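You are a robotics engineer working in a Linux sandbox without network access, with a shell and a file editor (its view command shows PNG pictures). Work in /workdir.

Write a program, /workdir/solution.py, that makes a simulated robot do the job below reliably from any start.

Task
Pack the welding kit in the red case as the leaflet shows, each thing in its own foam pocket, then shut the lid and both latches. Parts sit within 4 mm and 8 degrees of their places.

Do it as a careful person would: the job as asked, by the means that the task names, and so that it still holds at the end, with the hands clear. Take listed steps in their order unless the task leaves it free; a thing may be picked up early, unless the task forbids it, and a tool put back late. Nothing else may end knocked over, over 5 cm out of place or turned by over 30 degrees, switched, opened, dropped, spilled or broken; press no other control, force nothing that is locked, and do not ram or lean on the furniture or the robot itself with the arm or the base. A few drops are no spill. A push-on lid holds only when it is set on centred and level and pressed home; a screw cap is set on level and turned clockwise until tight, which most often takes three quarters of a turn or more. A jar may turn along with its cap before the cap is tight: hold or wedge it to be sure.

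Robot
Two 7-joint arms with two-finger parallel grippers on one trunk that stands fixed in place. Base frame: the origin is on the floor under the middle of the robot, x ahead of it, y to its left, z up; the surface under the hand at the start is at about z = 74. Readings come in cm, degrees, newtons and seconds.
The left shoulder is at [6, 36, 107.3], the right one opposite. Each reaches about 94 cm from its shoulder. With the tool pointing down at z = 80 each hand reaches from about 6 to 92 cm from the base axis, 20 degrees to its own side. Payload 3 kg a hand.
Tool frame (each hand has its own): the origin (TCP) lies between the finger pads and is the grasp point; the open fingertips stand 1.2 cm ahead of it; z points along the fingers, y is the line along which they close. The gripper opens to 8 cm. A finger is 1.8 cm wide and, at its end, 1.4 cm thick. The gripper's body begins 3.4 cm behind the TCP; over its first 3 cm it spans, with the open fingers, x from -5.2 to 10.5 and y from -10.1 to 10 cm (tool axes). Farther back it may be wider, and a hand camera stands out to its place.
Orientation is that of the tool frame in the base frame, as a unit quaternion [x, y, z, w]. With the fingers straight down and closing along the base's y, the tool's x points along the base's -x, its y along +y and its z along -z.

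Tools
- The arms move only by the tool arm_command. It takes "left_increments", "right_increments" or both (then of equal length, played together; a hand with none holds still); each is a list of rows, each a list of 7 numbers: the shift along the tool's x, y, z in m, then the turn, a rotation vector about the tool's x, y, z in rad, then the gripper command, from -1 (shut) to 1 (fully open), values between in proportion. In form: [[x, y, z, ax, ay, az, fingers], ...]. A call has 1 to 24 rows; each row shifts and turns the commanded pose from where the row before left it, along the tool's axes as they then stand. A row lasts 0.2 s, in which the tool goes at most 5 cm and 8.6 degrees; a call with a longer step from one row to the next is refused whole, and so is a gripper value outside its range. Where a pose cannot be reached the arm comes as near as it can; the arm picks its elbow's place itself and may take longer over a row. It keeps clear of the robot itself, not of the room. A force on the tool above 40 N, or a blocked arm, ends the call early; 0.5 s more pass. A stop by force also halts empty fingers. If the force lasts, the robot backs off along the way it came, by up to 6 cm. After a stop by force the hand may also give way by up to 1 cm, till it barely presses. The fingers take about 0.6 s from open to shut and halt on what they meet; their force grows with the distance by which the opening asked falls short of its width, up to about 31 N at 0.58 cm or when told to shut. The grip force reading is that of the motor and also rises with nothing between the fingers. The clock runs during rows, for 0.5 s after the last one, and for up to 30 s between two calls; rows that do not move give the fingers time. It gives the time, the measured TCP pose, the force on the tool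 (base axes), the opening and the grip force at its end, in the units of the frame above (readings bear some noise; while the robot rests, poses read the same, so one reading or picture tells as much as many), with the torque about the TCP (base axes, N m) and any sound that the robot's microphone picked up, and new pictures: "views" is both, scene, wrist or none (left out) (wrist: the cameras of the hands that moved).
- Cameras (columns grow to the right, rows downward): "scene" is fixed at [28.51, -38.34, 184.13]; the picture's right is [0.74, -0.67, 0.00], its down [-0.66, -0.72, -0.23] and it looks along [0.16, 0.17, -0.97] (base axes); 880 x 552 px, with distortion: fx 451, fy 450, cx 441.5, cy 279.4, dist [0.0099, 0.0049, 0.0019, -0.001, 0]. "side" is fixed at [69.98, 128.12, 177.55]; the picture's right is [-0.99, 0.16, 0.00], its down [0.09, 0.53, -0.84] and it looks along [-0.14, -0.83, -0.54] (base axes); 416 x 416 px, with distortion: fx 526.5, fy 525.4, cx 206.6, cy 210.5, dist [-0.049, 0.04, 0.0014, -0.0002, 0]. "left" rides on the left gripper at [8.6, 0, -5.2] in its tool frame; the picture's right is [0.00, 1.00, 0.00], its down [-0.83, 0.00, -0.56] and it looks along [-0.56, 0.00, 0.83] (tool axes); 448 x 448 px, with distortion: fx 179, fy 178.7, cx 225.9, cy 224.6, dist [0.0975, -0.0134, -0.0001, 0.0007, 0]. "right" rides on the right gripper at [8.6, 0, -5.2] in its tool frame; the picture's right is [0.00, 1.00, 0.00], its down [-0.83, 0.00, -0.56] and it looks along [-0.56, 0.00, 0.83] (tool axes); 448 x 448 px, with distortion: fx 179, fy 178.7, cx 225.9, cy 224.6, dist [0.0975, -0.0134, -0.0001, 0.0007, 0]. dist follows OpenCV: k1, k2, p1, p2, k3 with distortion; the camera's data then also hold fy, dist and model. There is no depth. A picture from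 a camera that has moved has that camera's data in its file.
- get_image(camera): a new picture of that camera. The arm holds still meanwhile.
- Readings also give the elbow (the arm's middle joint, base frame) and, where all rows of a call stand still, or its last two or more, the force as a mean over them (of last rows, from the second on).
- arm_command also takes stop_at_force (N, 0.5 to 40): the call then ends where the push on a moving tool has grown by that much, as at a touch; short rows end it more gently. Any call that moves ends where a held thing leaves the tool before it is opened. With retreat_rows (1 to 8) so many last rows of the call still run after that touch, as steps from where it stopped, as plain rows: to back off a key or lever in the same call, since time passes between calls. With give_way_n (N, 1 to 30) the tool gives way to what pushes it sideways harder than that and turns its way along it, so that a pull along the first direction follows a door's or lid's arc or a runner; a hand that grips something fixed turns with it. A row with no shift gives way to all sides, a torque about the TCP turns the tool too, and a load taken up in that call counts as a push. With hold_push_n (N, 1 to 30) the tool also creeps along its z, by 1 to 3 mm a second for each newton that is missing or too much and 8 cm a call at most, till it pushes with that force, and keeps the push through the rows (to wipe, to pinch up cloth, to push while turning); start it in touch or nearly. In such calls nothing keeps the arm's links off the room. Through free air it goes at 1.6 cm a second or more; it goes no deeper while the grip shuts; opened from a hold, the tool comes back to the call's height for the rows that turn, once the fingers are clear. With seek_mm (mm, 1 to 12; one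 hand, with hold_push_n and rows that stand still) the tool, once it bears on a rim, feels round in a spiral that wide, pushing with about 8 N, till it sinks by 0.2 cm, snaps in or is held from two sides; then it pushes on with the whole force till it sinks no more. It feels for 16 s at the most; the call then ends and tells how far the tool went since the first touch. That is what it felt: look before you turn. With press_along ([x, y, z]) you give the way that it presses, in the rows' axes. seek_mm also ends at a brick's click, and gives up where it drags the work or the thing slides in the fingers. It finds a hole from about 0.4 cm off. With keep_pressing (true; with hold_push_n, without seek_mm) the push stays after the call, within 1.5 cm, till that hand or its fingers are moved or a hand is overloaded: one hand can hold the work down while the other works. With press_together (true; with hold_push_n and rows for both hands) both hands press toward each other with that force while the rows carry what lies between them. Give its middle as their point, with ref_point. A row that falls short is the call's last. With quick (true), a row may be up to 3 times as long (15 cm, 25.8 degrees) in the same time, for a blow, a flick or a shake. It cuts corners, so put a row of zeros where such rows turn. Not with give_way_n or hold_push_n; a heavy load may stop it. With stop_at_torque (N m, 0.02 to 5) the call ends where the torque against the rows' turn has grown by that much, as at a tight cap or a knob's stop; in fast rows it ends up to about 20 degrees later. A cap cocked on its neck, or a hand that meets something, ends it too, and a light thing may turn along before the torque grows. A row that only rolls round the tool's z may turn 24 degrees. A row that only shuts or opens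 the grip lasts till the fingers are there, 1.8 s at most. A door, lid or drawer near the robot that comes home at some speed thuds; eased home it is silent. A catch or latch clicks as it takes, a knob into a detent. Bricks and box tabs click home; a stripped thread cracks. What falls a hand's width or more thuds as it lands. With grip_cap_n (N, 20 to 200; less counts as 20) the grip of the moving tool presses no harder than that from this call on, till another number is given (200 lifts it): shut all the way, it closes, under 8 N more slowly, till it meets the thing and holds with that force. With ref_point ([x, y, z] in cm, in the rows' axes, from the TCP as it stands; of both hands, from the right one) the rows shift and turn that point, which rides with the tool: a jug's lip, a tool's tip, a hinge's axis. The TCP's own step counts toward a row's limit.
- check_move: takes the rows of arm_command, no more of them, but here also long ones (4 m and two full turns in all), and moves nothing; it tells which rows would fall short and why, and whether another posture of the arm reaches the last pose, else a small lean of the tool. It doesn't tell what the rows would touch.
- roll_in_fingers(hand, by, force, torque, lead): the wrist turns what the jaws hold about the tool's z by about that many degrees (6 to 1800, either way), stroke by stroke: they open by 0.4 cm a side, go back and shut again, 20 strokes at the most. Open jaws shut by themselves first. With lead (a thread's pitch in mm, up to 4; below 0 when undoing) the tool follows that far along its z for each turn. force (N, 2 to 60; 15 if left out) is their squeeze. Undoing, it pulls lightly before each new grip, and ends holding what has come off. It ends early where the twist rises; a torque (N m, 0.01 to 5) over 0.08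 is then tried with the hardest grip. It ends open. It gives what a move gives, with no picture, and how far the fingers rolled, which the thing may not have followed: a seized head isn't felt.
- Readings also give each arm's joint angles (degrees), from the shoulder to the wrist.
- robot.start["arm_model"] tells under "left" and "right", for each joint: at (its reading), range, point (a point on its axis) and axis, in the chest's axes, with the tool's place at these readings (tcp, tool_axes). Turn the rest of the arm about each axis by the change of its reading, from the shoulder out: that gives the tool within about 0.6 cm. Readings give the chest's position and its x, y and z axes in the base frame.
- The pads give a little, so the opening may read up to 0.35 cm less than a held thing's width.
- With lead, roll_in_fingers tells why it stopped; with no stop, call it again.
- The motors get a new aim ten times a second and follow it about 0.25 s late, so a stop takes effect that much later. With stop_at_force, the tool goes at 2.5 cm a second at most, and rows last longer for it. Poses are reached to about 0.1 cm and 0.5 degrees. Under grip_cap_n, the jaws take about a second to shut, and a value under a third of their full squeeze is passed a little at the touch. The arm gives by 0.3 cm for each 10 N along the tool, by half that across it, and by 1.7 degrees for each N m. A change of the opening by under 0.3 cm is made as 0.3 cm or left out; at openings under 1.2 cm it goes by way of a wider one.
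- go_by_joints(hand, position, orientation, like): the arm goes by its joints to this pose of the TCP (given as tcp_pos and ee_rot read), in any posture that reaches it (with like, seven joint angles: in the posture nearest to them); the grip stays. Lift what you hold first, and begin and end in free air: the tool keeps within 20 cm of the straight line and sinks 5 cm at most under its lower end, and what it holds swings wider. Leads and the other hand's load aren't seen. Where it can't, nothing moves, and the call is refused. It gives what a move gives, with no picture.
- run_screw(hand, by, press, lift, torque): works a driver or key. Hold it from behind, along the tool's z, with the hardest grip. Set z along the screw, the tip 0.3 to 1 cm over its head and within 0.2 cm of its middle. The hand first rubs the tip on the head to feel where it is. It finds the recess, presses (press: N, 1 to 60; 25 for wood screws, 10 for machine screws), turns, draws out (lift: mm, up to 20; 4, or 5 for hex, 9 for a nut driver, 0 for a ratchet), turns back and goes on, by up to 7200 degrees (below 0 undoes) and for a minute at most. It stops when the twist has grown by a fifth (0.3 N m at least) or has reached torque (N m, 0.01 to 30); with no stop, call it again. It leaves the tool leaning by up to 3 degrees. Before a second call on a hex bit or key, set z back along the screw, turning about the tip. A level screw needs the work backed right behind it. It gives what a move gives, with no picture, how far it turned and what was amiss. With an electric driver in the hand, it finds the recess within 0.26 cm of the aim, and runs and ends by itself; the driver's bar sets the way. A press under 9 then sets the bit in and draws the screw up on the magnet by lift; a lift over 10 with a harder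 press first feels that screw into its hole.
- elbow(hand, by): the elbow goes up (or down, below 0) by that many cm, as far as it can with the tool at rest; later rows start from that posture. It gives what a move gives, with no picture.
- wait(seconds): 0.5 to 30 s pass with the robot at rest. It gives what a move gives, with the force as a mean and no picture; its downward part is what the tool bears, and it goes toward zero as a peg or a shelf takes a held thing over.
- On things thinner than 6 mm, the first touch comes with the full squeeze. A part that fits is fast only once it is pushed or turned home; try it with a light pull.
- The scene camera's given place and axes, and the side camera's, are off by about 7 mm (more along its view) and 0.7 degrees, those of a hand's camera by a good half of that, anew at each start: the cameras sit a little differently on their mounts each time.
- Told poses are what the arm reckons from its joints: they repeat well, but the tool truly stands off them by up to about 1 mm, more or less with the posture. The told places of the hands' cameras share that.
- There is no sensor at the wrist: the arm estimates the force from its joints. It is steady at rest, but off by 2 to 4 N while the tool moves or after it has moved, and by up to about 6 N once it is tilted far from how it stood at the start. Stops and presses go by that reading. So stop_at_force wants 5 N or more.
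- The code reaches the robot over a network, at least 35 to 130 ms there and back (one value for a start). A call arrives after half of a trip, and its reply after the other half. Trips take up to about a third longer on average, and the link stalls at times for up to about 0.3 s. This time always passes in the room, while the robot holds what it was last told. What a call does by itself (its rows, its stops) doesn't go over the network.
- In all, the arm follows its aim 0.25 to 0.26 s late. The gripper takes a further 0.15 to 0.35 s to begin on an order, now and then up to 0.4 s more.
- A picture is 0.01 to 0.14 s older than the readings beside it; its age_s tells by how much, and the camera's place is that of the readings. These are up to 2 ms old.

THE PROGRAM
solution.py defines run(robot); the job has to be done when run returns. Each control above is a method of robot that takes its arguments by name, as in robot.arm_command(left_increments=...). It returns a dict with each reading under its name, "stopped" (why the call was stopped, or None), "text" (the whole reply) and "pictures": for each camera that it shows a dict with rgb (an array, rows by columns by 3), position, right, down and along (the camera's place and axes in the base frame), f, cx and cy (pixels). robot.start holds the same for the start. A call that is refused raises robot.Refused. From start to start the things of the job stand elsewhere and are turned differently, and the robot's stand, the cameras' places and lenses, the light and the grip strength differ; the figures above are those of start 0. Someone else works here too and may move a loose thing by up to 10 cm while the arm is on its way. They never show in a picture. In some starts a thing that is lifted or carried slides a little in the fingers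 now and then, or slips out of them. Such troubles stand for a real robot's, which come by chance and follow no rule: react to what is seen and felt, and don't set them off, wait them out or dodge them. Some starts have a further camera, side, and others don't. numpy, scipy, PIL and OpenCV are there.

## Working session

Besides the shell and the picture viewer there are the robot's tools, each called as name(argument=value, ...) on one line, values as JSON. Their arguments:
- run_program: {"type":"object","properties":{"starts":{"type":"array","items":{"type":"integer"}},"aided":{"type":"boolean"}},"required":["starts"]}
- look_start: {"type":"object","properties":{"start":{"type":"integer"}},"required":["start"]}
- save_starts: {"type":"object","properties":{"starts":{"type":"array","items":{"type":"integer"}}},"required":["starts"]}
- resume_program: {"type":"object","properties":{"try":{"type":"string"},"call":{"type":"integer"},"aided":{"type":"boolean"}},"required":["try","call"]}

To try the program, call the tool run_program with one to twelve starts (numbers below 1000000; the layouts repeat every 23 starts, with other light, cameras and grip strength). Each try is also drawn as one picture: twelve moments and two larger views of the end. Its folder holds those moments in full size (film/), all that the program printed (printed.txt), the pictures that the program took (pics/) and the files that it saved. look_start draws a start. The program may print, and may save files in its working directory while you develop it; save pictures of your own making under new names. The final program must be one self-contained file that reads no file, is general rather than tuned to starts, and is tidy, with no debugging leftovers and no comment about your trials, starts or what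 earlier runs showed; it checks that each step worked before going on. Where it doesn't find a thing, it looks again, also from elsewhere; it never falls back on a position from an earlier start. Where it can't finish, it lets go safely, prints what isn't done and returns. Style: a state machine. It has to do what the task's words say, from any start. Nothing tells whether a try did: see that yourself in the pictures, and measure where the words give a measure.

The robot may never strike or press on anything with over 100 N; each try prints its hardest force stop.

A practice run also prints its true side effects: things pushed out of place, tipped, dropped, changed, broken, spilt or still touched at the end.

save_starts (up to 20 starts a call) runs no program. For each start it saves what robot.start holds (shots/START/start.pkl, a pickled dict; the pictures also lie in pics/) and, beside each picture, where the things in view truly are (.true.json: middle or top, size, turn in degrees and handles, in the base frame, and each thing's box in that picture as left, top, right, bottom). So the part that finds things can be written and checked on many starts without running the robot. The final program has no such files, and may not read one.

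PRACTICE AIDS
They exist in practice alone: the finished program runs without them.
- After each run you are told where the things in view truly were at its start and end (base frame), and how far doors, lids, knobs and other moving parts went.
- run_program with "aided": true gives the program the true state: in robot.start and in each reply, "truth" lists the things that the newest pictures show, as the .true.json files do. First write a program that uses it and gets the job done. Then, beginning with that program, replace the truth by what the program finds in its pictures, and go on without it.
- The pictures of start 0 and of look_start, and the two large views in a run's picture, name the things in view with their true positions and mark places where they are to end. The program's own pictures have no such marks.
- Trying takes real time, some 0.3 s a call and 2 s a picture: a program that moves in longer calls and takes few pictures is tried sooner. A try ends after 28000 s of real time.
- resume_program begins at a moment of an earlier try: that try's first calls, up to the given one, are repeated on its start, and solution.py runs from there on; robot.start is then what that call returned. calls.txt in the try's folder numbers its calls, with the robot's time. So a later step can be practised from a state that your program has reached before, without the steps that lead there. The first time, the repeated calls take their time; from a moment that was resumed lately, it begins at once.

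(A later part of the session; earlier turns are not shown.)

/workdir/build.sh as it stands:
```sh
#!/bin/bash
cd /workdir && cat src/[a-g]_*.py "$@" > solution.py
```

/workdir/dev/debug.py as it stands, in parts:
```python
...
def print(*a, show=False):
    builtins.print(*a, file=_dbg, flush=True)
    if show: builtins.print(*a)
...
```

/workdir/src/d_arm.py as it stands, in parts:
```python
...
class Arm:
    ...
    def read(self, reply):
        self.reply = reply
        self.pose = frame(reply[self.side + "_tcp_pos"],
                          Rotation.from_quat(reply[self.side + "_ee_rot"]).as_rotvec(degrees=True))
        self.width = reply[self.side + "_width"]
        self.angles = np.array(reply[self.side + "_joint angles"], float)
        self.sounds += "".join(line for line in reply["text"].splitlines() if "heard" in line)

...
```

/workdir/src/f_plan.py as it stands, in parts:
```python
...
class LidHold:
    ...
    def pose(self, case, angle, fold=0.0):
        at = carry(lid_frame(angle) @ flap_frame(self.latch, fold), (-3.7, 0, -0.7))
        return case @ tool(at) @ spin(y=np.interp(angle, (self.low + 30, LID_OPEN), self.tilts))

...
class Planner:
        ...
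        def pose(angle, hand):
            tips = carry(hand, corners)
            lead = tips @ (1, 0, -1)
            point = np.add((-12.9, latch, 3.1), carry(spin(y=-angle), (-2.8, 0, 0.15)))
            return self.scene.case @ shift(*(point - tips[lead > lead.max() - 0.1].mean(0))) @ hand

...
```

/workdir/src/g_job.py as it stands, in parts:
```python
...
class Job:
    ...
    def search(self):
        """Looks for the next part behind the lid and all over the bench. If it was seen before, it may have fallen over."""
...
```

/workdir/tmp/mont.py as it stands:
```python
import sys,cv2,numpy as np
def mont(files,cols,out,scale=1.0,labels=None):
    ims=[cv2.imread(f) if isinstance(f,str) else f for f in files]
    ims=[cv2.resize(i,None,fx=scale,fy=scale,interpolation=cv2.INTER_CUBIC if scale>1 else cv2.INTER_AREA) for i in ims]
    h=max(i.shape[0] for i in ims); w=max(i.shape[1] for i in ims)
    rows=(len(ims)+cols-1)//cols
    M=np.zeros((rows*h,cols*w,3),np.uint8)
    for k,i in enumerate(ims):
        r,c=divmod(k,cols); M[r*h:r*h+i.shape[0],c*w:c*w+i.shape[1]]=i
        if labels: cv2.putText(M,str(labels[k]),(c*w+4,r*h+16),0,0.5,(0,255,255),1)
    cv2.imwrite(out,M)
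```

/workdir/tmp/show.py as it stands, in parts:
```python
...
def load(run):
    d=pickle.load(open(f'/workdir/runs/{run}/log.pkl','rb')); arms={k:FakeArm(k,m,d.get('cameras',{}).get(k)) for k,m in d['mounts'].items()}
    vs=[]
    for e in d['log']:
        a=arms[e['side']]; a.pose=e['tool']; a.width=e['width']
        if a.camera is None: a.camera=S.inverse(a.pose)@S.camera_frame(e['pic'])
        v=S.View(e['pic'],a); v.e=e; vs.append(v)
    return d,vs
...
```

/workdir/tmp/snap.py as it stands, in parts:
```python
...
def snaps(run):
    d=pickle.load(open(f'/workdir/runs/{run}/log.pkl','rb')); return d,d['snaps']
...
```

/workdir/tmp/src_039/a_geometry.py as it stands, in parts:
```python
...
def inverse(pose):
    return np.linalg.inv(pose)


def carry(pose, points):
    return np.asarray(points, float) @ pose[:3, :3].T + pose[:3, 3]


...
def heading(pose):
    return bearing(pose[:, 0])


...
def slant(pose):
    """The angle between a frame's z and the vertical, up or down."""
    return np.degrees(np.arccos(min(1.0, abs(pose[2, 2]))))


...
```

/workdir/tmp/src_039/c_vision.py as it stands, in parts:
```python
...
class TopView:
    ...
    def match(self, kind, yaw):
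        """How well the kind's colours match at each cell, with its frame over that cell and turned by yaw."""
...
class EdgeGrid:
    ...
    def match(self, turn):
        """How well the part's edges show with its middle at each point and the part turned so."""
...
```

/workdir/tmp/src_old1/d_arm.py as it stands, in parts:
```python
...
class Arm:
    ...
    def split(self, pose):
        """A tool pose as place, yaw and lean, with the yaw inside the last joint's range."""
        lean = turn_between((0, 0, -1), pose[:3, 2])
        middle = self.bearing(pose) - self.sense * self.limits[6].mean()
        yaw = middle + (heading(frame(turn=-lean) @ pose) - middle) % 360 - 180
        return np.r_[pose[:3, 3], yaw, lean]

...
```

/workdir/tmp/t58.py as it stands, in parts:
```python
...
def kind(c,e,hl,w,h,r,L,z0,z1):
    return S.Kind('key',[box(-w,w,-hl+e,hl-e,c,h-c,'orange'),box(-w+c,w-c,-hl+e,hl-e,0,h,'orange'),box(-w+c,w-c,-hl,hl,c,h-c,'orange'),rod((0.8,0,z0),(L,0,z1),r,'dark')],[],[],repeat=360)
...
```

```bash
cd /workdir; sed -n 288,396p src/f_plan.py; cat dev/debug.py; ls runs | tail -30
```

```text
                break
            sources = np.resize(order[:3], 45)
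            steps = self.random_steps(nodes[sources])
            ends, halfway = nodes[sources] + steps, nodes[sources] + steps / 2
            found = self.room(np.vstack([ends, halfway]), 1.4).reshape(2, -1).min(0)
            good = (found > np.minimum(self.LEAST, rooms[sources] - 0.01)) & arm.in_range(ends, 3)
            crowding += nearness(nodes, nodes[order[:3]])
            tried = np.vstack([tried, nodes[order[:3]]])
            if good.any():
                nodes, parents = np.vstack([nodes, ends[good]]), parents + list(sources[good])
                rooms, heights = np.r_[rooms, found[good]], np.r_[heights, arm.chain(ends[good])[2][:, 2, 3]]
                crowding = np.r_[crowding, nearness(ends[good], tried)]
        path = [order[0]]
        while path[-1]:
            path.append(parents[path[-1]])
        return list(nodes[path[::-1]])

    def shorten(self, path):
        """Leaves out the stops that can be cut off with hardly less room."""
        rooms, kept = self.room(path), [0]
        while kept[-1] < len(path) - 1:
            a = kept[-1]
            kept.append(next((b for b in range(len(path) - 1, a + 1, -1) if self.clear(
                path[a], path[b], rooms[[a, b]], min(self.WANTED, rooms[a + 1:b].min() - 0.05))), a + 1))
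        return [path[k] for k in kept]


class Planner:
    """Finds routes, viewpoints, grasps and resting places that the arms can take without touching."""

    PLACE_HOVER = 4.3
    RELEASE = 0.4

    def __init__(self, scene, arms):
        self.scene, self.arms = scene, arms
        self.chance = np.random.default_rng(0)
        self.whim = 0.0

    def other(self, arm):
        return self.arms[arm is self.arms[0]]

    def jitter(self, count):
        """Random costs, so that a step that has failed is planned differently."""
        return self.whim * self.chance.random(count)

    def obstacles(self, arm, hold=None, without=None, lid=LID_OPEN):
        """What is in an arm's way while the other one holds the lid, or is parked with the lid at that angle."""
        other = self.other(arm)
        pose = hold.pose(self.scene.case, hold.low) if hold else other.parking
        return self.scene.fixtures(hold.low if hold else lid) + self.scene.things(without) + other.solids(pose)

    def obstacles_now(self, arm):
        return self.scene.fixtures() + self.scene.things() + self.other(arm).solids()

    def route(self, arm, goal):
        """A way that also stays above any small thing that has not been seen yet."""
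        bench, *solids = self.obstacles_now(arm)
        lowest = arm.hand_room(arm.side, np.array([arm.aim, goal]), [bench], arm.opening, arm.load, 5).min()
        solids.append(bench.moved(shift(z=np.clip(lowest - 1.2, 0, 3.5))))
        return Router(arm, solids, self.scene.hazard, self.chance).route(goal)

    def retreat(self, arm):
        """The roomiest pose a little way up or back from where an arm has stopped."""
        back = -unit(arm.pose[:3, 2] * (1, 1, 0))
        poses = [shift(*(back * far + (0, 0, up))) @ arm.pose for far, up in ((0, 3), (2, 2), (3, 0), (0, 1), (0, 0))]
        return poses[arm.room(poses, self.obstacles_now(arm), arm.width, arm.load).argmax()]

    def viewpoint(self, arms, target, far, hold=None, facing=None, oblique=0.0):
        """An arm and a pose from which its camera sees a point from about so far and so oblique."""
        poses, costs = [], []
        for yaw, tilt, up, scale in itertools.product(range(0, 360, 30), (0, 20, -20), (0, 17, 34), (1, 1.35, 1.8)):
            pose = tool((0, 0, 0), yaw) @ spin(y=tilt)
            way = (pose @ spin(y=up - CAMERA_SLANT))[:3, 2]
            poses.append(shift(*(target - way * far * scale - pose[:3, :3] @ CAMERA_AT)) @ pose)
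            costs.append(abs(CAMERA_SLANT - up - tilt - oblique) + 0.6 * abs(tilt) + 0.2 * up + 60 * (scale - 1))
        best = (np.inf, None, None)
        for arm in arms:
            solids = self.obstacles(arm, hold, lid=self.scene.lid)
            totals = (np.array(costs) + 10 * self.jitter(len(costs)) + 0.3 * np.linalg.norm(target - arm.shoulder)
                      + [0.15 * apart(pose, arm.aim if facing is None else facing)[1] for pose in poses])
            for batch in np.array_split(np.argsort(totals), 9):
                rooms = arm.room([poses[k] for k in batch], solids, FULL_OPENING)
                good = [k for k, room in zip(batch, rooms) if room > 1.2 and poses[k][2, 3] > BENCH_HEIGHT + 6
                        and not hidden(solids, carry(poses[k], CAMERA_AT), target[None] + (0, 0, 1), 0, 0.75).any()]
                if good:
                    best = min(best, (totals[good[0]], arm, poses[good[0]]), key=lambda option: option[0])
                    break
        if best[1] is None:
            raise NoWay("no camera gets a view of that place")
        return best[1:]

    def insertions(self, arm, options, pocket, margin=0.1, without=None):
        """For each grasp: the cost of packing with it, and the part's frame in the pocket's as it is let go."""
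        kind = pocket.kind
        solids = self.obstacles(arm, None, without)
        turns = [spin(z=yaw) for yaw in np.arange(0, 360, kind.repeat or 15)]
        seats = np.array([[self.scene.case @ pocket.pose @ turn @ grasp.after for turn in turns] for grasp in options])
        seats, same = np.unique(np.round(seats.reshape(-1, 4, 4), 6) + 0.0, axis=0, return_inverse=True)
        openings = np.zeros(len(seats))
        openings[same.ravel()] = np.repeat([grasp.width + self.RELEASE for grasp in options], len(turns))
        costs, heights = np.full(len(seats), np.inf), np.zeros(len(seats))
        untried = arm.room(shift(z=kind.depth + self.PLACE_HOVER) @ seats, solids, openings) > margin + 0.4
        for height in np.arange(0, kind.depth - margin - 0.1, 0.1):
            if untried.any():
                rooms = arm.room(shift(z=height) @ seats[untried], solids, openings[untried], enough=0.3)
                costs[untried] = np.where(rooms > margin / 2, 4 * height + 5 * (0.3 - rooms), np.inf)
                heights[untried] = height
                untried &= np.isinf(costs)
        costs += self.jitter(len(seats)) + [0.004 * apart(seat, tool(seat[:3, 3]))[1] for seat in seats]


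# ---- development only: notes and logs
import pickle, time, os
np.set_printoptions(suppress=True, precision=2, linewidth=170)
LOG = dict(log=[], notes=[])
import builtins
_dbg = open('debug.txt', 'w')
def print(*a, show=False):
    builtins.print(*a, file=_dbg, flush=True)
    if show: builtins.print(*a)
_look = Arm.look
def _logged_look(self):
    v = _look(self); r = self.reply
    pic = {k: x for k, x in r['pictures'][self.side].items()}
    LOG['log'].append(dict(side=self.side, pic=pic, tool=self.pose, width=self.width, truth=r.get('truth'), time=r['time'], load=self.load and (self.load.kind.name, self.load.pose.copy())))
    return v
Arm.look = _logged_look
def _delta(a, b):
    return f"d{(a[:3,3]-b[:3,3])} r{Rotation.from_matrix(a[:3,:3]@b[:3,:3].T).as_rotvec(degrees=True).round(1)}"
def snapshot(job, **more):
    s = job.scene; h = job.hold
    LOG.setdefault('snaps', []).append(dict(case=s.case.copy(), bench=s.bench.copy(), lid=s.lid, folds=dict(s.folds), n=len(LOG['log']), call=CALLS[0],
        loose=[(p.kind.name, p.pose.copy(), p.staged) for p in s.loose], packed={POCKETS.index(k): v.copy() for k, v in s.packed.items()},
        hold=h and (h.arm.side, h.latch, h.tilts, h.low), arms=[(a.pose.copy(), a.angles.copy(), a.width) for a in job.arms], **more))
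def note(job, what, *a):
    t = max(arm.reply['time'] for arm in job.arms); n = len(LOG['log']) - 1
    if isinstance(what, State):
        extra = ''
        if what in (State.INSPECT, State.PICK, State.PULL):
            p = job.plan; g = p.part.pose @ p.grasp.before
            extra = f"{p.part.kind.name} {carry(inverse(job.scene.bench),p.part.pose[:3,3])[:2].round(1)} {p.arm.side} yaw{np.degrees(np.arctan2(-g[0,1]-g[1,0],g[1,1]-g[0,0])):.0f} slant{slant(g):.0f} skew{apart(p.grasp.before,p.grasp.after)[1]:.0f} open{p.opening:.1f} lid{job.scene.lid} {'direct' if p.direct else ''} {'' if p.pull is None else p.pull}"
        if what is State.CHOOSE and job.scene and len(job.scene.loose) != getattr(job, '_n', 0) - 1:
            extra = ' '.join(f"{p.kind.name.replace(' ','')[:9]}{tuple(carry(inverse(job.scene.bench),p.pose[:3,3])[:2].round().astype(int).tolist())+((round(heading(p.pose)),) if p.kind.repeat else ())}".replace(' ','') for p in job.scene.loose)
        if what is State.CHOOSE: job._n = len(job.scene.loose)
        if what in (State.CHOOSE, State.SEARCH, State.RECOVER, State.TRACE) and job.scene: snapshot(job, state=what.name, lost=job.lost and (job.lost.kind.name, job.lost.pose))
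        print(f"[{t:.0f}s cpu{time.process_time():.0f} call{CALLS[0]}] {what.name} {extra}")
    elif a and isinstance(a[0], Fit):
        f = a[0]; ref = a[1]
        if what == 'load': text = _delta(inverse(a[3]) @ f.pose, inverse(a[3]) @ ref)
        else: text = _delta(f.pose, ref)
        print(f"   #{n} {what} {f.agreement:.2f} n{f.count} {text}" + (f" z{f.pose[2,3]:.2f} t{np.degrees(np.arccos(np.clip(f.pose[2,2],-1,1))):.0f}" if what != 'load' else ''))
        LOG['notes'].append((n, what, f.pose, a[2].name if len(a) > 2 else None, job.scene and job.scene.case.copy()))
    elif a and isinstance(a[0], Arm):
        print(f"   {what} {_delta(a[0].pose, a[1])} F{np.array(a[0].reply[a[0].side+'_contact_force'])} w{a[0].width} q{a[0].angles.round()} {a[2:]}")
    else:
        print('  ', what, *a)
_follow = Scene.follow_case
def _logged_follow(self, view, solids=()):
    before = self.case; found = _follow(self, view, solids); note(JOB[0], "case", found or Fit(before), before); return found
Scene.follow_case = _logged_follow
JOB = []
CALLS = [0]
class Counting:
    def __init__(s, r): s.r = r
    def __getattr__(s, k):
        f = getattr(s.r, k)
        if k in ('start', 'Refused'): return f
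        def call(**kw):
            CALLS[0] += 1; out = f(**kw)
            heard = [l for l in out['text'].split('\n') if 'heard' in l]
            if heard or out.get('stopped'): print(f"      call{CALLS[0]} {k}", heard, out.get('stopped'))
            return out
        return call
def script(job): job.run()
def run(robot):
    job = Job(Counting(robot)); JOB[:] = [job]
    try: script(job)
    finally:
        LOG.update(case=job.scene and job.scene.bench, mounts={a.side: a.mount for a in job.arms}, cameras={a.side: a.camera for a in job.arms})
        print('mounts', [(a.mount[:3,3], turn_of(a.mount)) for a in job.arms])
        pickle.dump(LOG, open('log.pkl', 'wb'))
039_start197
039_start198
039_start199
039_start201
039_start203
039_start204
040_start191
040_start197
040_start198
040_start199
040_start201
040_start214
040_start220
040_start221
040_start222
040_start224
041_start214
042_start191
043_start230
043_start231
043_start232
043_start234
043_start237
043_start240
043_start243
043_start244
043_start245
043_start246
043_start249
043_start250
```

```bash
cd /workdir; ls runs/043_start240 runs/043_start240/film | head -40; grep -n "call6[3-6][0-9]\|thud" runs/043_start240/debug.txt | head -20; sed -n '/call63[0-9]\] /,+14p' runs/043_start240/debug.txt | head -40; sed -n 640,662p runs/043_start240/calls.txt | cut -c1-260
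```

```text
runs/043_start240:
calls.txt
debug.txt
film
film.png
log.pkl
pics
printed.txt
solution.py

runs/043_start240/film:
00_0s.png
01_80s.png
02_203s.png
03_397s.png
04_751s.png
05_1037s.png
06_1592s.png
07_2175s.png
08_2845s.png
09_3350s.png
10_3909s.png
11_4578s.png
260:[1288s cpu149 call630] CHOOSE 
261:[1288s cpu149 call630] INSPECT stand foot [20. 34.] left yaw-15 slant0 skew0 open3.2 lid105.0 direct 
263:[1302s cpu150 call637] PICK stand foot [19.9 34. ] left yaw-15 slant0 skew0 open3.2 lid105.0 direct 
267:[1316s cpu150 call646] INSERT 
268:      call658 arm_command [] stopped in row 4 (left hand): the held thing left the tool; the commanded pose is now the measured one
270:[1337s cpu151 call658] RECOVER 
271:      call659 arm_command ['heard: thud'] None
273:[1346s cpu151 call664] CHOOSE 
274:[1346s cpu151 call664] TRACE 
[1288s cpu149 call630] CHOOSE 
[1288s cpu149 call630] INSPECT stand foot [20. 34.] left yaw-15 slant0 skew0 open3.2 lid105.0 direct 
   #122 inspect 1.00 n52 d[-0.06  0.03 -0.  ] r[-0.  -0.   0.4] z74.00 t0
[1302s cpu150 call637] PICK stand foot [19.9 34. ] left yaw-15 slant0 skew0 open3.2 lid105.0 direct 
   #123 hover 0.97 n116 d[ 0.01  0.   -0.06] r[ 0.  0. -0.] z73.93 t0
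   #123 last 0.96 n64 d[ 0.03  0.   -0.  ] r[ 0.  0. -0.] z73.93 t0
   #124 load 0.96 n52 d[ 0.03  0.02 -0.  ] r[0.  0.  0.1]
[1316s cpu150 call646] INSERT 
      call658 arm_command [] stopped in row 4 (left hand): the held thing left the tool; the commanded pose is now the measured one
INSERT: the stand foot has slipped out of the fingers
[1337s cpu151 call658] RECOVER 
      call659 arm_command ['heard: thud'] None
   #125 case 0.99 n262 d[-0.   -0.02 -0.03] r[ 0.   0.  -0.3] z76.15 t0
[1346s cpu151 call664] CHOOSE 
[1346s cpu151 call664] TRACE 
640 1307.5 s go_by_joints
641 1308.6 s go_by_joints
642 1309.4 s arm_command
643 1312.3 s arm_command
644 1313.9 s arm_command
645 1314.7 s arm_command
646 1316.5 s arm_command
647 1319.0 s arm_command
648 1321.2 s arm_command
649 1323.4 s arm_command
650 1325.5 s arm_command
651 1326.4 s go_by_joints
652 1328.6 s arm_command
653 1329.5 s go_by_joints
654 1331.7 s arm_command
655 1332.7 s go_by_joints
656 1334.8 s arm_command
657 1335.8 s go_by_joints
658 1336.9 s arm_command
659 1338.7 s arm_command
660 1340.5 s arm_command
661 1341.8 s go_by_joints
662 1343.5 s go_by_joints
```

```bash
cd /workdir; grep -n "small cup\|thud\|does not\|slipped" runs/043_start250/debug.txt | head -40; cat tmp/snap.py; cat tmp/show.py
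```

```text
53:[418s cpu92 call197] INSPECT small cup die [-2.5 24.7] right yaw-0 slant0 skew0 open4.4 lid105.0 direct 
55:[423s cpu92 call200] PICK small cup die [-2.5 24.7] right yaw-0 slant0 skew0 open4.4 lid105.0 direct 
99:INSERT: the small cup die does not go in
104:[546s cpu96 call283] INSPECT small cup die [-2. 26.] right yaw0 slant0 skew0 open4.4 lid105.0 direct 
107:[553s cpu98 call286] PICK small cup die [-2.3 26.2] right yaw-0 slant0 skew0 open4.4 lid105.0 direct 
151:INSERT: the small cup die does not go in
160:[676s cpu102 call366] INSPECT small cup die [-2. 26.] right yaw0 slant0 skew0 open4.4 lid105.0 direct 
162:[682s cpu103 call369] PICK small cup die [-2.2 26. ] right yaw-0 slant0 skew0 open4.4 lid105.0 direct 
168:INSERT: the small cup die has slipped out of the fingers
182:[856s cpu208 call435] PICK small cup die [ 0.6 29.4] left yaw-95 slant40 skew106 open4.4 lid105.0  
193:[968s cpu230 call489] PICK small cup die [-19.6  26.2] right yaw-180 slant22 skew166 open4.4 lid105.0  
196:      call526 arm_command ['heard: thud'] stopped in row 8 (right hand): the held thing left the tool; the commanded pose is now the measured one
197:SET_DOWN: the small cup die has slipped out of the fingers
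199:      call527 arm_command ['heard: thud, thud'] None
224:PICK: the marker has slipped out of the fingers
244:[1585s cpu370 call767] PICK small cup die [-23.8  22.9] left yaw1 slant0 skew0 open4.4 lid20.0  
245:PICK: the fingers closed to 0.0 cm on the small cup die
248:[1603s cpu375 call776] INSPECT small cup die [-23.8  22.9] left yaw1 slant0 skew0 open4.4 lid20.0  
260:[1806s cpu469 call846] INSPECT small cup die [14.5 34.8] left yaw-0 slant0 skew0 open4.4 lid105.0 direct 
275:[2186s cpu531 call1019] PICK small cup die [-21.1  26.3] left yaw0 slant8 skew3 open4.4 lid20.0  
276:PICK: the fingers closed to 0.0 cm on the small cup die
279:[2204s cpu537 call1028] INSPECT small cup die [-21.1  26.3] left yaw0 slant8 skew3 open4.4 lid20.0  
289:[2341s cpu618 call1064] PICK small cup die [-8.1 15.7] right yaw148 slant58 skew149 open4.5 lid105.0  
290:PICK: the fingers closed to 0.0 cm on the small cup die
294:[2373s cpu625 call1079] INSPECT small cup die [-8.1 15.7] right yaw148 slant58 skew149 open4.5 lid105.0  
327:[3234s cpu878 call1447] PICK small cup die [-6.3 27. ] left yaw-55 slant22 skew52 open4.4 lid105.0  
328:PICK: the fingers closed to 0.0 cm on the small cup die
332:[3261s cpu882 call1461] INSPECT small cup die [-6.3 27. ] left yaw-69 slant22 skew39 open4.6 lid105.0  
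334:Not done: pack the small cup die, pack the medium cup die, pack the large cup die, pack the small nose die, pack the medium nose die, pack the large nose die, pack the coupler, pack the coupler, pack the bolt, pack the bolt, pack the bolt, pack the tape measure, pack the marker, pack the stand foot, pack the stand foot, pack the key, shut the lid, close a latch, close a latch
from why import *
KINDS={k.name:k for k in S.KIT+[S.BLOCK]}
def restore(run,d,s,junk=True):
    k=int(run.split('start')[1])%23; r=R(); r.start=pickle.load(open(f'/workdir/shots/{k}/start.pkl','rb')); arms=[S.Arm(r,'right'),S.Arm(r,'left')]
    sc=S.Scene(s['case']); sc.bench=s['bench']; sc.lid=s['lid']; sc.folds=dict(s['folds'])
    sc.loose=[S.Part(KINDS[n],p,staged=st) for n,p,st in s['loose'] if n in KINDS]
    if junk: sc.loose+=[S.Part(S.Kind('junk',[S.disc(2,0,4)],[],[]),p) for n,p,st in s['loose'] if n=='junk']
    sc.packed={S.POCKETS[i]:p for i,p in s['packed'].items()}
    for a,(p,q,w) in zip(arms,s['arms']): a.pose=a.aim=p; a.angles=q; a.width=a.opening=w
    arms[0].make_way(s['bench'][1,3])
    return sc,arms,S.Planner(sc,arms)
def snaps(run):
    d=pickle.load(open(f'/workdir/runs/{run}/log.pkl','rb')); return d,d['snaps']
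def contacts(arm,solids,case,n=3):
    m,r=arm.links(arm.angles[None]); res=[]
    for s in solids:
        dd=s.distance(m[0])-r; res.append((dd.min(),f'link{dd.argmin()}',s))
        for nm,b in zip(('fing','palm','cam','wrist'),(S.fingers(arm.width),S.PALM,S.CAMERA_BODY,S.BODIES[arm.side][-3:])): res.append((s.distance(S.carry(arm.pose,S.cloud(b,.7))).min(),nm,s))
    return ' | '.join(f"{d:.1f} {nm}/{S.carry(S.inverse(case),s.pose[:3,3]).round().astype(int)}" for d,nm,s in sorted(res,key=lambda x:x[0])[:n])
import sys,pickle,numpy as np,cv2,itertools
sys.path.insert(0,'/workdir'); sys.path.insert(0,'/workdir/tmp')
import solution as S
from mont import mont
def canvas(v,crop=None,sc=2,gain=125):
    H,W=v.image.shape[:2]; x0,y0,x1,y1=[int(round(t)) for t in (crop or (0,0,W,H))]
    im=np.clip(v.image*gain,0,255).astype(np.uint8)[:,:,::-1]
    im=cv2.copyMakeBorder(im,300,300,300,300,0)[y0+300:y1+300,x0+300:x1+300]
    return cv2.resize(im,None,fx=sc,fy=sc,interpolation=cv2.INTER_CUBIC),(x0,y0,sc)
def dots(cv,uv,col=(0,255,255),r=1):
    im,(x0,y0,sc)=cv
    for p in (np.reshape(uv,(-1,2))-(x0,y0)+.5)*sc-.5:
        cv2.circle(im,(int(p[0]*16),int(p[1]*16)),int(r*16),col,-1,cv2.LINE_AA,4)
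def outl(cv,v,solids,step=.5,col=(0,255,255),r=.8):
    for s in solids:
        p=s.outline(v.eye,step)[0]
        if len(p):
            ok=(p-v.eye)@v.pose[:3,2]>1; dots(cv,v.project(p[ok]),col,r)
class FakeArm:
    def __init__(s,side,mount,camera): s.side=side; s.mount=mount; s.camera=camera
def load(run):
    d=pickle.load(open(f'/workdir/runs/{run}/log.pkl','rb')); arms={k:FakeArm(k,m,d.get('cameras',{}).get(k)) for k,m in d['mounts'].items()}
    vs=[]
    for e in d['log']:
        a=arms[e['side']]; a.pose=e['tool']; a.width=e['width']
        if a.camera is None: a.camera=S.inverse(a.pose)@S.camera_frame(e['pic'])
        v=S.View(e['pic'],a); v.e=e; vs.append(v)
    return d,vs
def overlay(v,kind,pose,size=420,gain=125,pad=12,solids=()):
    e=kind.edges(S.carry(S.inverse(pose),v.eye)); P=S.carry(pose,e[0]); ok=v.sees(P,solids)
    if not ok.any(): return np.zeros((size,size,3),np.uint8)
    P=P[ok]; uv=v.project(P); f,a,c=v.edges(P,e[1][ok]@pose[:3,:3].T,e[2][ok]@pose[:3,:3].T,e[3][ok],1.5)
    m=(uv.min(0)+uv.max(0))/2; h=round(np.ptp(uv,axis=0).max()/2+pad); m=m.round(); cv=canvas(v,(m[0]-h,m[1]-h,m[0]+h,m[1]+h),size/2/h,gain)
    good=c*np.clip(2-np.abs(((f-uv)*a).sum(1))/.5,0,1)>.5
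    dots(cv,uv[good],(255,255,0),1); dots(cv,uv[~good],(0,0,255),1); return cv[0][:size,:size]
```

```bash
cd /workdir; ./build.sh; cd tmp; cat > t140.py <<'E'
from snap import *
d,ss=snaps('043_start240')
for s in ss:
    if 625<s['call']<670:
        b=s['bench']; print(s['call'],s['state'],[ (S.carry(S.inverse(b),p[:3,3]).round(1),round(S.heading(p)),round(S.slant(p)),q.round()) for p,q,w in s['arms']], list(s['packed']))
print([ (i,p.kind.name,p.pose[:2,3].round(1)) for i,p in enumerate(S.POCKETS)])
E
python3 t140.py; cd ..; sed -n 53,68p runs/043_start250/debug.txt | cut -c1-170;  sed -n 160,200p runs/043_start250/debug.txt | cut -c1-170
```

```text
630 CHOOSE [(array([-5.6, -1.1,  6. ]), -180, 0, array([ 29.,  21.,   1., 134.,  -1.,  26.,  31.])), (array([-18.5,  45.1,  51.1]), -180, 0, array([  0., -41.,  -0., 126.,   0.,  95.,   0.]))] [0, 1, 2, 3, 4, 5, 6, 7, 8, 9, 10, 11, 12, 13]
658 RECOVER [(array([-18.6, -27. ,  51.1]), 180, 0, array([  0., -41.,   0., 126.,  -0.,  95.,   0.])), (array([-17.9,   1.8,   6.8]), 90, 0, array([ 52.,  22.,   0., 129.,  -0.,  29., -36.]))] [0, 1, 2, 3, 4, 5, 6, 7, 8, 9, 10, 11, 12, 13]
664 CHOOSE [(array([-18.6, -26.9,  51.1]), 180, 0, array([  0., -41.,   0., 126.,  -0.,  95.,   0.])), (array([-2. , -0.5, 21.6]), 90, 0, array([ 44.,  25.,  -0.,  97.,   0.,  57., -47.]))] [0, 1, 2, 3, 4, 5, 6, 7, 8, 9, 10, 11, 12, 13]
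664 TRACE [(array([-18.6, -26.9,  51.1]), 180, 0, array([  0., -41.,   0., 126.,  -0.,  95.,   0.])), (array([-2. , -0.5, 21.6]), 90, 0, array([ 44.,  25.,  -0.,  97.,   0.,  57., -47.]))] [0, 1, 2, 3, 4, 5, 6, 7, 8, 9, 10, 11, 12, 13]
[(0, 'welder', array([5.6, 3.5])), (1, 'small cup die', array([-3.2, 15.8])), (2, 'medium cup die', array([-3.2, 10.5])), (3, 'large cup die', array([-3.2,  4.4])), (4, 'small nose die', array([-8.6, 15.8])), (5, 'medium nose die', array([-8.6, 10.5])), (6, 'large nose die', array([-8.6,  4.4])), (7, 'coupler', array([ 3. , 16.1])), (8, 'coupler', array([ 3. , 12.2])), (9, 'bolt', array([  2.2, -12.8])), (10, 'bolt', array([  2.2, -15. ])), (11, 'bolt', array([  2.2, -17.2])), (12, 'tape measure', array([  7.6, -15. ])), (13, 'marker', array([-5.6, -1. ])), (14, 'stand foot', array([-2. , -8.3])), (15, 'stand foot', array([-8.8, -8.3])), (16, 'key', array([ -5.4, -16.3]))]
[418s cpu92 call197] INSPECT small cup die [-2.5 24.7] right yaw-0 slant0 skew0 open4.4 lid105.0 direct 
   #45 inspect 1.00 n84 d[-0.04  0.01  0.  ] r[-0. -0. -0.] z73.98 t0
[423s cpu92 call200] PICK small cup die [-2.5 24.7] right yaw-0 slant0 skew0 open4.4 lid105.0 direct 
   #46 hover 0.77 n202 d[ 0.  0. -0.] r[-0. -0.  0.] z73.98 t0
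   #46 last 0.71 n118 d[ 0.05  0.02 -0.01] r[-0. -0. -0.] z73.98 t0
   #47 load 0.64 n81 d[ 0.03 -0.02  0.07] r[-0.  0.  0.]
[435s cpu93 call207] INSERT 
   #48 load 0.48 n81 d[ 0.  0. -0.] r[-0. -0.  0.]
   #48 load 0.80 n82 d[ 0.35  0.03 -0.43] r[-0.   4.2  0. ]
[442s cpu93 call212] INSERT 
   #49 load 0.73 n82 d[0.   0.   0.01] r[-0.  0. -0.]
   #49 case 1.00 n265 d[-0.01  0.03  0.02] r[-0.1 -0.  -0.2] z76.19 t0
      call221 arm_command [] stopped in row 9 (right hand): the force on the tool changed by as much as was asked; the commanded pose now lies on the row's line, as far a
   down d[-0.09  0.04  1.33] r[ 0.1 -0.1 -0.1] F[-0.1 -1.5  0.8] w3.06 q[ 29.  11.   3. 163.  17.   2. -30.] (True, 0.0)
   #50 load 0.69 n82 d[0.   0.01 0.01] r[-0.  0.  0.]
   #50 case 1.00 n265 d[ 0.03  0.   -0.02] r[0.  0.  0.1] z76.17 t0
[676s cpu102 call366] INSPECT small cup die [-2. 26.] right yaw0 slant0 skew0 open4.4 lid105.0 direct 
   #60 inspect 1.00 n84 d[-0.19  0.01  0.  ] r[ 0. -0. -0.] z74.00 t0
[682s cpu103 call369] PICK small cup die [-2.2 26. ] right yaw-0 slant0 skew0 open4.4 lid105.0 direct 
   #61 hover 0.83 n202 d[0.   0.   0.01] r[ 0. -0.  0.] z74.01 t0
   #61 last 0.73 n118 d[ 0.04  0.02 -0.  ] r[ 0. -0. -0.] z74.01 t0
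   #62 load 0.68 n82 d[ 0.02 -0.    0.  ] r[ 0. -0. -0.]
[693s cpu103 call376] INSERT 
      call377 arm_command [] stopped in row 8 (right hand): the held thing left the tool; the commanded pose is now the measured one
INSERT: the small cup die has slipped out of the fingers
[695s cpu103 call377] RECOVER 
   #63 case 0.99 n724 d[-0.04 -0.07 -0.07] r[-0.  0.  0.] z76.13 t0
[706s cpu104 call384] CHOOSE 
[706s cpu104 call384] TRACE 
   #71 guess 0.42 n378 d[-0.9  -4.5   2.18] r[146.2 -85.    7.5] z79.18 t168
   #71 traced 0.43 n571 d[-0.77 -4.42  2.08] r[148.2 -78.1   3.6] z79.08 t167
   #74 guess 0.43 n391 d[ 4.91 -5.42  2.03] r[-151.    65.6   -2.8] z79.03 t164
   #74 traced 0.42 n554 d[ 5.13 -4.72  2.36] r[ -5.2 176.6  -1.6] z79.36 t177
   #77 guess 0.41 n343 d[-5.66 -4.17  1.65] r[136.9 -74.2  -4.9] z78.65 t156
   #77 traced 0.45 n553 d[-5.79 -4.17  1.66] r[137.4 -76.5  -1.9] z78.66 t157
   #80 guess 0.62 n363 d[2.86 8.56 0.11] r[   8.3 -179.7    0.1] z77.11 t180
   #80 traced 0.68 n477 d[2.9  8.56 0.01] r[  13.1 -179.1   -1.1] z77.01 t179
[856s cpu205 call435] CHOOSE woodenblo(-11,39,0) tapemeasu(-18,-16,8) standfoot(25,31,67) key(15,-26,-90) marker(25,-12,-19) coupler(14,35) coupler(-19,19) largecupd(1,33
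[856s cpu208 call435] PICK small cup die [ 0.6 29.4] left yaw-95 slant40 skew106 open4.4 lid105.0  
   #81 load 0.17 n53 d[ 0.02 -0.08 -0.01] r[-0. -0.  0.]
[877s cpu208 call441] SET_DOWN 
   #82 load 0.76 n53 d[ 0.01  0.   -0.  ] r[-0.  0. -0.]
      call460 arm_command [] stopped in row 13 (left hand): the force on the tool changed by as much as was asked; the commanded pose now lies on the row's line, as far a
   set d[-0.03  0.02  0.  ] r[-0.2 -0.1 -0.1] F[-0.9  0.   1.1] w3.06 q[ 87.  31.  -4. 134. -83.  48. -20.] ()
[912s cpu209 call462] CHOOSE 
[912s cpu209 call462] TRACE 
   #90 guess 0.85 n478 d[-1.63  0.17 -1.39] r[ 2.3 92.1  2.5] z75.61 t92
   #90 traced 0.84 n693 d[-1.56  0.21 -1.44] r[-11.6  89.1 -10.6] z75.56 t90
[968s cpu227 call489] CHOOSE woodenblo(-11,39,0) tapemeasu(-18,-16,8) standfoot(25,31,67) key(15,-26,-90) marker(25,-12,-19) coupler(14,35) coupler(-19,19) largecupd(1,33
[968s cpu230 call489] PICK small cup die [-19.6  26.2] right yaw-180 slant22 skew166 open4.4 lid105.0  
   #91 load 0.84 n110 d[ 0.13 -0.01  0.07] r[0.  0.1 0. ]
[998s cpu230 call500] SET_DOWN 
      call526 arm_command ['heard: thud'] stopped in row 8 (right hand): the held thing left the tool; the commanded pose is now the measured one
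SET_DOWN: the small cup die has slipped out of the fingers
[1043s cpu232 call526] RECOVER 
      call527 arm_command ['heard: thud, thud'] None
   #92 case 0.98 n600 d[-0.07  0.02 -0.06] r[-0.1 -0.  -0.1] z76.07 t0
```

```bash
cd /workdir/tmp; cat > t141.py <<'E'
import glob,re,sys
from show import *
for run in sorted(glob.glob('/workdir/runs/04[03]_start*')+glob.glob('/workdir/runs/03[46]_start*')):
    L=open(run+'/debug.txt').read().split('\n'); name=run.split('/')[-1]; d=None
    for i in range(len(L)-1):
        a=re.match(r'\s+#(\d+) load ([\d.]+) n(\d+) (.*)',L[i]); b=re.match(r'\s+#(\d+) load ([\d.]+) n(\d+) (.*)',L[i+1])
        if a and b and a[1]==b[1]:
            if d is None: d=pickle.load(open(run+'/log.pkl','rb'))
            n=int(a[1]); e=d['log'][n]; kind,lp=e['load']
            acc=float(b[2])>float(a[2])+0.1 and int(b[3])>0.7*int(a[3])
            # truth relative to tool at this and at previous loaded view
            def rel(e):
                if not e['truth']: return None
                c=S.carry(e['tool']@e['load'][1] if e['load'] else e['tool'],(0,0,0))
                best=None
                for t in e['truth']:
                    p=np.array(t.get('middle') or t.get('top') or t.get('position'))
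                    if best is None or np.linalg.norm(p-c)<np.linalg.norm(best-c): best=p
                return S.carry(S.inverse(e['tool']),best)
            r1,r0=rel(e),rel(d['log'][n-1])
            nxt=' '.join(x for x in L[i+2:i+12] if 'down' in x)[:0]
            downs=0
            for x in L[i+2:]:
                if 'down d' in x: downs+=1
                if re.search(r'\] (CHECK|SET_DOWN|RECOVER|CHOOSE)',x): break
            print(name[4:],n,kind[:12],a[2],b[2],'ACC' if acc else 'rej',b[4],'true',None if r1 is None else (r1-r0).round(2),downs)
E
python3 t141.py 2>&1 | cut -c1-170 | tail -90
```

```text
Traceback (most recent call last):
  File "/workdir/tmp/t141.py", line 20, in <module>
    r1,r0=rel(e),rel(d['log'][n-1])
          ~~~^^^
  File "/workdir/tmp/t141.py", line 18, in rel
    if best is None or np.linalg.norm(p-c)<np.linalg.norm(best-c): best=p
                                      ~^~
TypeError: unsupported operand type(s) for -: 'NoneType' and 'float'
```

```bash
cd /workdir/tmp; python3 - <<'E'
import pickle
d=pickle.load(open('/workdir/runs/043_start250/log.pkl','rb'))
for t in d['log'][48]['truth'][:4]: print(t)
E
```

```text
{'name': 'finished welder with tied flex', 'centre': [47.2, -30.6, 77.5], 'size': [29.2, 10.4, 5.8], 'yaw': -90.0, 'tilt': 0, 'foot_top_z': [74.6, 80.5]}
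{'name': 'small cup die', 'centre': [38.3, -18.1, 82.0], 'size': [3.2, 3.2, 3.1], 'yaw': -43.0, 'tilt': 0, 'foot_top_z': [80.5, 83.6]}
{'name': 'small nose die', 'centre': [39.9, 11.0, 75.7], 'size': [3.2, 3.2, 3.5], 'yaw': 77.0, 'tilt': 0, 'foot_top_z': [74.0, 77.5]}
{'name': 'medium cup die', 'centre': [49.7, 5.9, 75.6], 'size': [3.8, 3.8, 3.2], 'yaw': -145.0, 'tilt': 0, 'foot_top_z': [74.0, 77.2]}
```

```bash
cd /workdir/tmp; sed -i "s/t.get('middle') or t.get('top') or t.get('position')/t['centre']/" t141.py; sed -i "s/for t in e\['truth'\]:/for t in [t for t in e['truth'] if 'centre' in t]:/" t141.py; python3 t141.py 2>&1 | cut -c1-150 | tail -80
```

```text
start157 60 large cup di 0.55 0.74 ACC d[ 0.17  0.01 -0.07] r[-0.1 -0.5 -0. ] true [-0.02 -0.1   0.02] 1
start157 97 bolt 0.33 0.57 ACC d[ 0.1   0.04 -0.03] r[-0.  -1.3 -0. ] true [-0.05 -0.    0.08] 1
start157 103 bolt 0.33 0.58 ACC d[0.09 0.04 0.02] r[-0.1 -0.8 -0. ] true [-0.05 -0.01  0.01] 1
start158 51 medium cup d 0.72 0.84 ACC d[ 0.12 -0.   -0.06] r[-0.1 -0.2  0. ] true [-0.   -0.04 -0.06] 1
start158 82 coupler 0.43 0.64 ACC d[ 0.07 -0.02 -0.08] r[ 0.1 -0.3 -0. ] true [-0.06  0.07 -0.01] 1
start158 93 bolt 0.38 0.54 ACC d[-0.   -0.03  0.15] r[ 0.1 -3.6  0.1] true [-0.04  0.02  0.01] 1
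start191 102 bolt 0.53 0.44 rej d[-0.02 -0.    0.03] r[ 0.  14.2 -0.1] true [-0.06 -0.02  0.1 ] 1
start191 113 bolt 0.46 0.45 rej d[ 0.01 -0.   -0.3 ] r[ 0.  31.5 -0.1] true [ 0.   -0.01  0.06] 1
start191 188 key 0.48 0.41 rej d[0.01 0.01 0.22] r[-0.1 -3.3  0.3] true [ 0.67 -4.36  6.46] 2
start191 189 key 0.42 0.41 rej d[-0.    0.01  0.29] r[-0.1 -4.1  0. ] true [-0.11 -0.08 -0.1 ] 1
start197 66 marker 0.25 0.81 ACC d[0.05 0.02 0.01] r[-0.  -3.6 -3.8] true [-0.   -0.03  0.02] 0
start197 67 marker 0.43 0.92 ACC d[ 0.05 -0.02 -0.02] r[ 0.  -1.7  1.5] true [-0.09 -0.09  0.06] 0
start197 167 bolt 0.49 0.72 ACC d[0.04 0.04 0.02] r[-0.1 -1.4 -0. ] true [ 0.05 -0.02  0.02] 1
start197 203 key 0.50 0.51 rej d[-0.01  0.02  0.17] r[-0.3 -2.9  0.6] true [-29.29   8.47   6.74] 1
start198 48 key 0.20 0.72 ACC d[ 0.02 -0.01 -0.19] r[-0.1  3.9  0.1] true [-9.72  6.55  6.41] 0
start198 176 medium nose  0.63 0.79 ACC d[0.1  0.   0.04] r[-0.  -2.2 -0. ] true [ 0.01 -0.08  0.03] 1
start198 198 bolt 0.34 0.42 rej d[0.07 0.04 0.11] r[-0.1 -4.5 -0.1] true [-0.04 -0.01  0.  ] 2
start198 237 key 0.46 0.44 rej d[0.03 0.01 0.31] r[-0.1 -3.6  0. ] true [-27.96  15.34   6.67] 1
start199 46 stand foot 0.03 0.08 rej d[0.01 0.   0.07] r[-0.  1.  0.] true [-0.03 -0.07  0.06] 0
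start199 91 coupler 0.54 0.55 rej d[ 0.04 -0.01 -0.04] r[ 0.1  0.7 -0. ] true [-0.07  0.05 -0.03] 1
start199 107 bolt 0.42 0.57 ACC d[ 0.01  0.02 -0.19] r[-0.   8.7  0.1] true [0.04 0.05 0.04] 1
start199 113 tape measure 0.15 0.88 ACC d[ 0.09  0.03 -0.68] r[-0.1  3.6 -2.3] true [ 0.13 -0.02  0.54] 1
start199 147 key 0.21 0.61 ACC d[ 0.01  0.   -0.19] r[-0.3  4.4  0.5] true [-23.46   5.32  18.11] 0
start201 46 small cup di 0.62 0.80 ACC d[ 0.15 -0.   -0.1 ] r[0.  0.3 0. ] true [ 0.01 -0.05  0.03] 1
start201 83 coupler 0.42 0.47 rej d[ 0.05 -0.    0.12] r[-0.  -3.8 -0. ] true [ 0.03  0.03 -0.02] 1
start201 88 bolt 0.21 0.48 ACC d[-0.05 -0.02 -0.26] r[ 0.  22.8 -0. ] true [0.01 0.   0.26] 1
start201 96 bolt 0.47 0.60 ACC d[ 0.07 -0.03 -0.04] r[ 0.1 -2.3  0. ] true [0.01 0.08 0.04] 1
start201 102 bolt 0.54 0.51 rej d[-0.03 -0.   -0.15] r[-0.   9.8  0.1] true [-0.03  0.02  0.02] 1
start201 130 key 0.09 0.98 ACC d[-0.01  0.   -0.14] r[0.  2.5 0.1] true [ 28.93 -22.53  -2.54] 0
start201 131 key 0.10 0.92 ACC d[ 0.   0.  -0.3] r[ 0.1  4.6 -0.4] true [-8.39 14.15  1.86] 0
start201 132 key 0.62 0.66 rej d[0.02 0.   0.  ] r[ 0.1 -0.   0.1] true [-10.   -28.92   3.51] 0
start214 102 coupler 0.75 0.76 rej d[ 0.03  0.   -0.01] r[-0.  -0.3 -0. ] true [ 0.03 -0.01 -0.04] 1
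start214 117 bolt 0.49 0.50 rej d[0.03 0.02 0.04] r[-0. -3. -0.] true [-0.02 -0.06  0.02] 1
start220 43 marker 0.18 0.62 ACC d[-0.04  0.02 -0.36] r[-0.  -4.1 -3.4] true [0.03 0.02 0.05] 0
start220 101 coupler 0.50 0.54 rej d[ 0.05 -0.02  0.02] r[ 0.1  0.2 -0. ] true [-0.02 -0.04 -0.01] 0
start220 134 stand foot 0.22 0.92 ACC d[ 0.04 -0.   -0.29] r[ 0.   3.9 -0.1] true [0.02 0.02 0.19] 11
start221 44 welder 0.21 0.72 ACC d[-0.06  0.01 -0.3 ] r[-0.1  1.9  0.2] true [0.01 0.09 0.24] 1
start221 134 marker 0.33 0.47 ACC d[-0.    0.   -0.08] r[-0.  -6.4 -0.4] true [-0.03 -0.02 -0.04] 5
start222 98 coupler 0.43 0.49 rej d[-0.02 -0.    0.09] r[-0. -1. -0.] true [0.1  0.01 0.04] 1
start222 164 key 0.71 0.76 rej d[ 0.06 -0.    0.02] r[ 0.1 -1.  -0.1] true [ 2.84 -4.11  6.39] 2
start222 165 key 0.69 0.76 rej d[ 0.03 -0.    0.03] r[ 0.1 -0.3 -0.2] true [-0.01 -0.06  0.08] 1
start230 81 coupler 0.37 0.57 ACC d[-0.02 -0.    0.15] r[ 0.  -1.9  0. ] true [-0.06 -0.07 -0.05] 1
start231 88 bolt 0.43 0.36 rej d[0.   0.03 0.05] r[-0.1 14.3  0.2] true [0.02 0.01 0.08] 1
start231 120 key 0.35 0.40 rej d[-0.09  0.01 -0.16] r[-0.1  5.1  1.3] true [-25.02 -12.51   6.42] 1
start232 79 bolt 0.51 0.62 ACC d[ 0.04  0.03 -0.03] r[-0.1  2.1  0. ] true [0.04 0.15 0.01] 1
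start232 122 key 0.78 0.82 rej d[ 0.06  0.01 -0.01] r[ 0.1 -0.2 -0.2] true [-7.59 -3.97  5.09] 1
start234 48 large cup di 0.24 0.68 ACC d[ 0.1   0.01 -0.43] r[ 0.  -0.4 -0. ] true [0.04 0.01 0.38] 1
start234 108 stand foot 0.28 0.92 ACC d[ 0.16 -0.01 -0.26] r[-0.  -2.6 -0. ] true [-0.07  0.11  0.19] 1
start234 117 key 0.63 0.56 rej d[ 0.01  0.01 -0.07] r[-0.1 -4.6  1.5] true [  4.8  -11.82   5.21] 6
start234 118 key 0.55 0.53 rej d[-0.01 -0.   -0.09] r[-0.2 -3.1  1.7] true [-0.07 -0.05  0.03] 5
start237 68 medium cup d 0.64 0.52 rej d[-0.13 -0.    0.45] r[-0.  -5.5 -0. ] true [-0.03  0.   -0.01] 1
start237 109 bolt 0.37 0.72 ACC d[-0.03 -0.05  0.09] r[ 0.1 -4.9  0.1] true [0.05 0.   0.01] 1
start237 115 bolt 0.25 0.50 ACC d[-0.06 -0.04  0.28] r[ 0.1 -7.4  0.1] true [-0.06 -0.06  0.03] 1
start237 151 marker 0.13 0.82 ACC d[-0.23 -0.02 -0.51] r[ 0.  -0.4  5.2] true [0.12 0.27 0.26] 0
start237 172 key 0.59 0.46 rej d[-0.02 -0.02 -0.03] r[ 0.2  0.7 -1.1] true [ 16.97 -20.21   6.63] 1
start240 86 bolt 0.57 0.68 ACC d[ 0.01 -0.03  0.15] r[ 0.1 -2.6  0. ] true [-0.   -0.01  0.03] 1
start240 116 key 0.24 0.88 ACC d[-0.47 -0.   -0.19] r[ 0.  -2.2 -0.1] true [ 0.26 -9.17  7.79] 0
start240 153 stand foot 0.84 1.00 ACC d[ 0.06 -0.01  0.02] r[-0.   2.3  0.7] true [0.01 0.03 0.08] 0
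start243 83 coupler 0.37 0.56 ACC d[ 0.03 -0.01  0.12] r[ 0.1 -1.5  0. ] true [0.04 0.1  0.01] 1
start243 104 bolt 0.50 0.52 rej d[ 0.03  0.01 -0.06] r[-0.  22.7  0. ] true [-0.07  0.03 -0.  ] 1
start244 103 marker 0.36 0.44 rej d[ 0.01  0.   -0.11] r[-0.  -6.8 -0.1] true [-0.    0.05  0.04] 2
start244 104 marker 0.35 0.42 rej d[-0.01  0.   -0.12] r[-0.  -6.4 -0.1] true [ 0.07 -0.08 -0.07] 1
start244 173 key 0.41 0.49 rej d[ 0.04 -0.    0.02] r[-0.3 -0.2  0.9] true [-31.05  -5.71  17.96] 0
start244 177 key 0.66 0.78 ACC d[ 0.03 -0.    0.06] r[ 0.  -1.5 -0.2] true [4.64 5.42 6.5 ] 1
start245 39 welder 0.21 0.75 ACC d[-0.13  0.01 -0.29] r[ 0.3  2.2 -0.1] true [-0.02 -0.08  0.3 ] 1
start245 81 coupler 0.47 0.53 rej d[ 0.04 -0.02 -0.02] r[ 0.1  0.1 -0. ] true [-0.04 -0.04 -0.01] 1
start245 86 bolt 0.31 0.48 ACC d[-0.04 -0.05  0.17] r[ 0.1 10.3 -0.2] true [0.07 0.05 0.05] 3
start245 121 key 0.23 0.72 ACC d[ 0.02  0.   -0.13] r[-0.3  3.5  0.8] true [-23.77   5.38  18.31] 0
start245 126 key 0.75 0.80 rej d[ 0.04 -0.    0.03] r[ 0.1 -1.5 -0.1] true [ 0.56 11.02  6.48] 1
start246 105 bolt 0.47 0.55 rej d[-0.03 -0.    0.19] r[ 0.  -7.7  0.1] true [ 0.   -0.01  0.01] 1
start246 145 key 0.56 0.46 rej d[-0.02 -0.   -0.12] r[ 0.1 -3.   0. ] true [7.65 6.08 5.21] 1
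start249 33 bolt 0.47 0.59 ACC d[ 0.08 -0.02 -0.  ] r[ 0.  -0.2  0. ] true [ 0.09  0.04 -0.06] 0
start249 47 small cup di 0.56 0.83 ACC d[ 0.19 -0.01 -0.12] r[ 0.1  0.3 -0. ] true [ 0.11  0.07 -0.02] 16
start249 50 small cup di 0.16 0.94 ACC d[-0.34  0.    0.04] r[-0.1  8.4  0.1] true [ 0.14 -0.05  0.01] 0
start249 106 bolt 0.20 0.44 ACC d[ 0.07  0.01 -0.14] r[ 0.  -0.4  0. ] true [-0.07 -0.04  0.22] 1
start250 37 stand foot 0.16 0.66 ACC d[0.07 0.02 0.42] r[-0.1  5.6  0.6] true [-0.16 -0.06 -0.04] 0
start250 42 welder 0.13 0.64 ACC d[-0.2   0.01 -0.45] r[-0.   3.4 -0. ] true [ 0.01 -0.09  0.36] 1
start250 48 small cup di 0.48 0.80 ACC d[ 0.35  0.03 -0.43] r[-0.   4.2  0. ] true [ 0.1   0.11 -0.04] 16
start250 55 small cup di 0.49 0.82 ACC d[ 0.35  0.03 -0.42] r[-0.1  4.1  0.1] true [ 0.06  0.12 -0.08] 16
start250 58 small cup di 0.30 0.92 ACC d[-0.3   0.01  0.22] r[-0.   0.4  0. ] true [-0.08 -0.06 -0.08] 0
```

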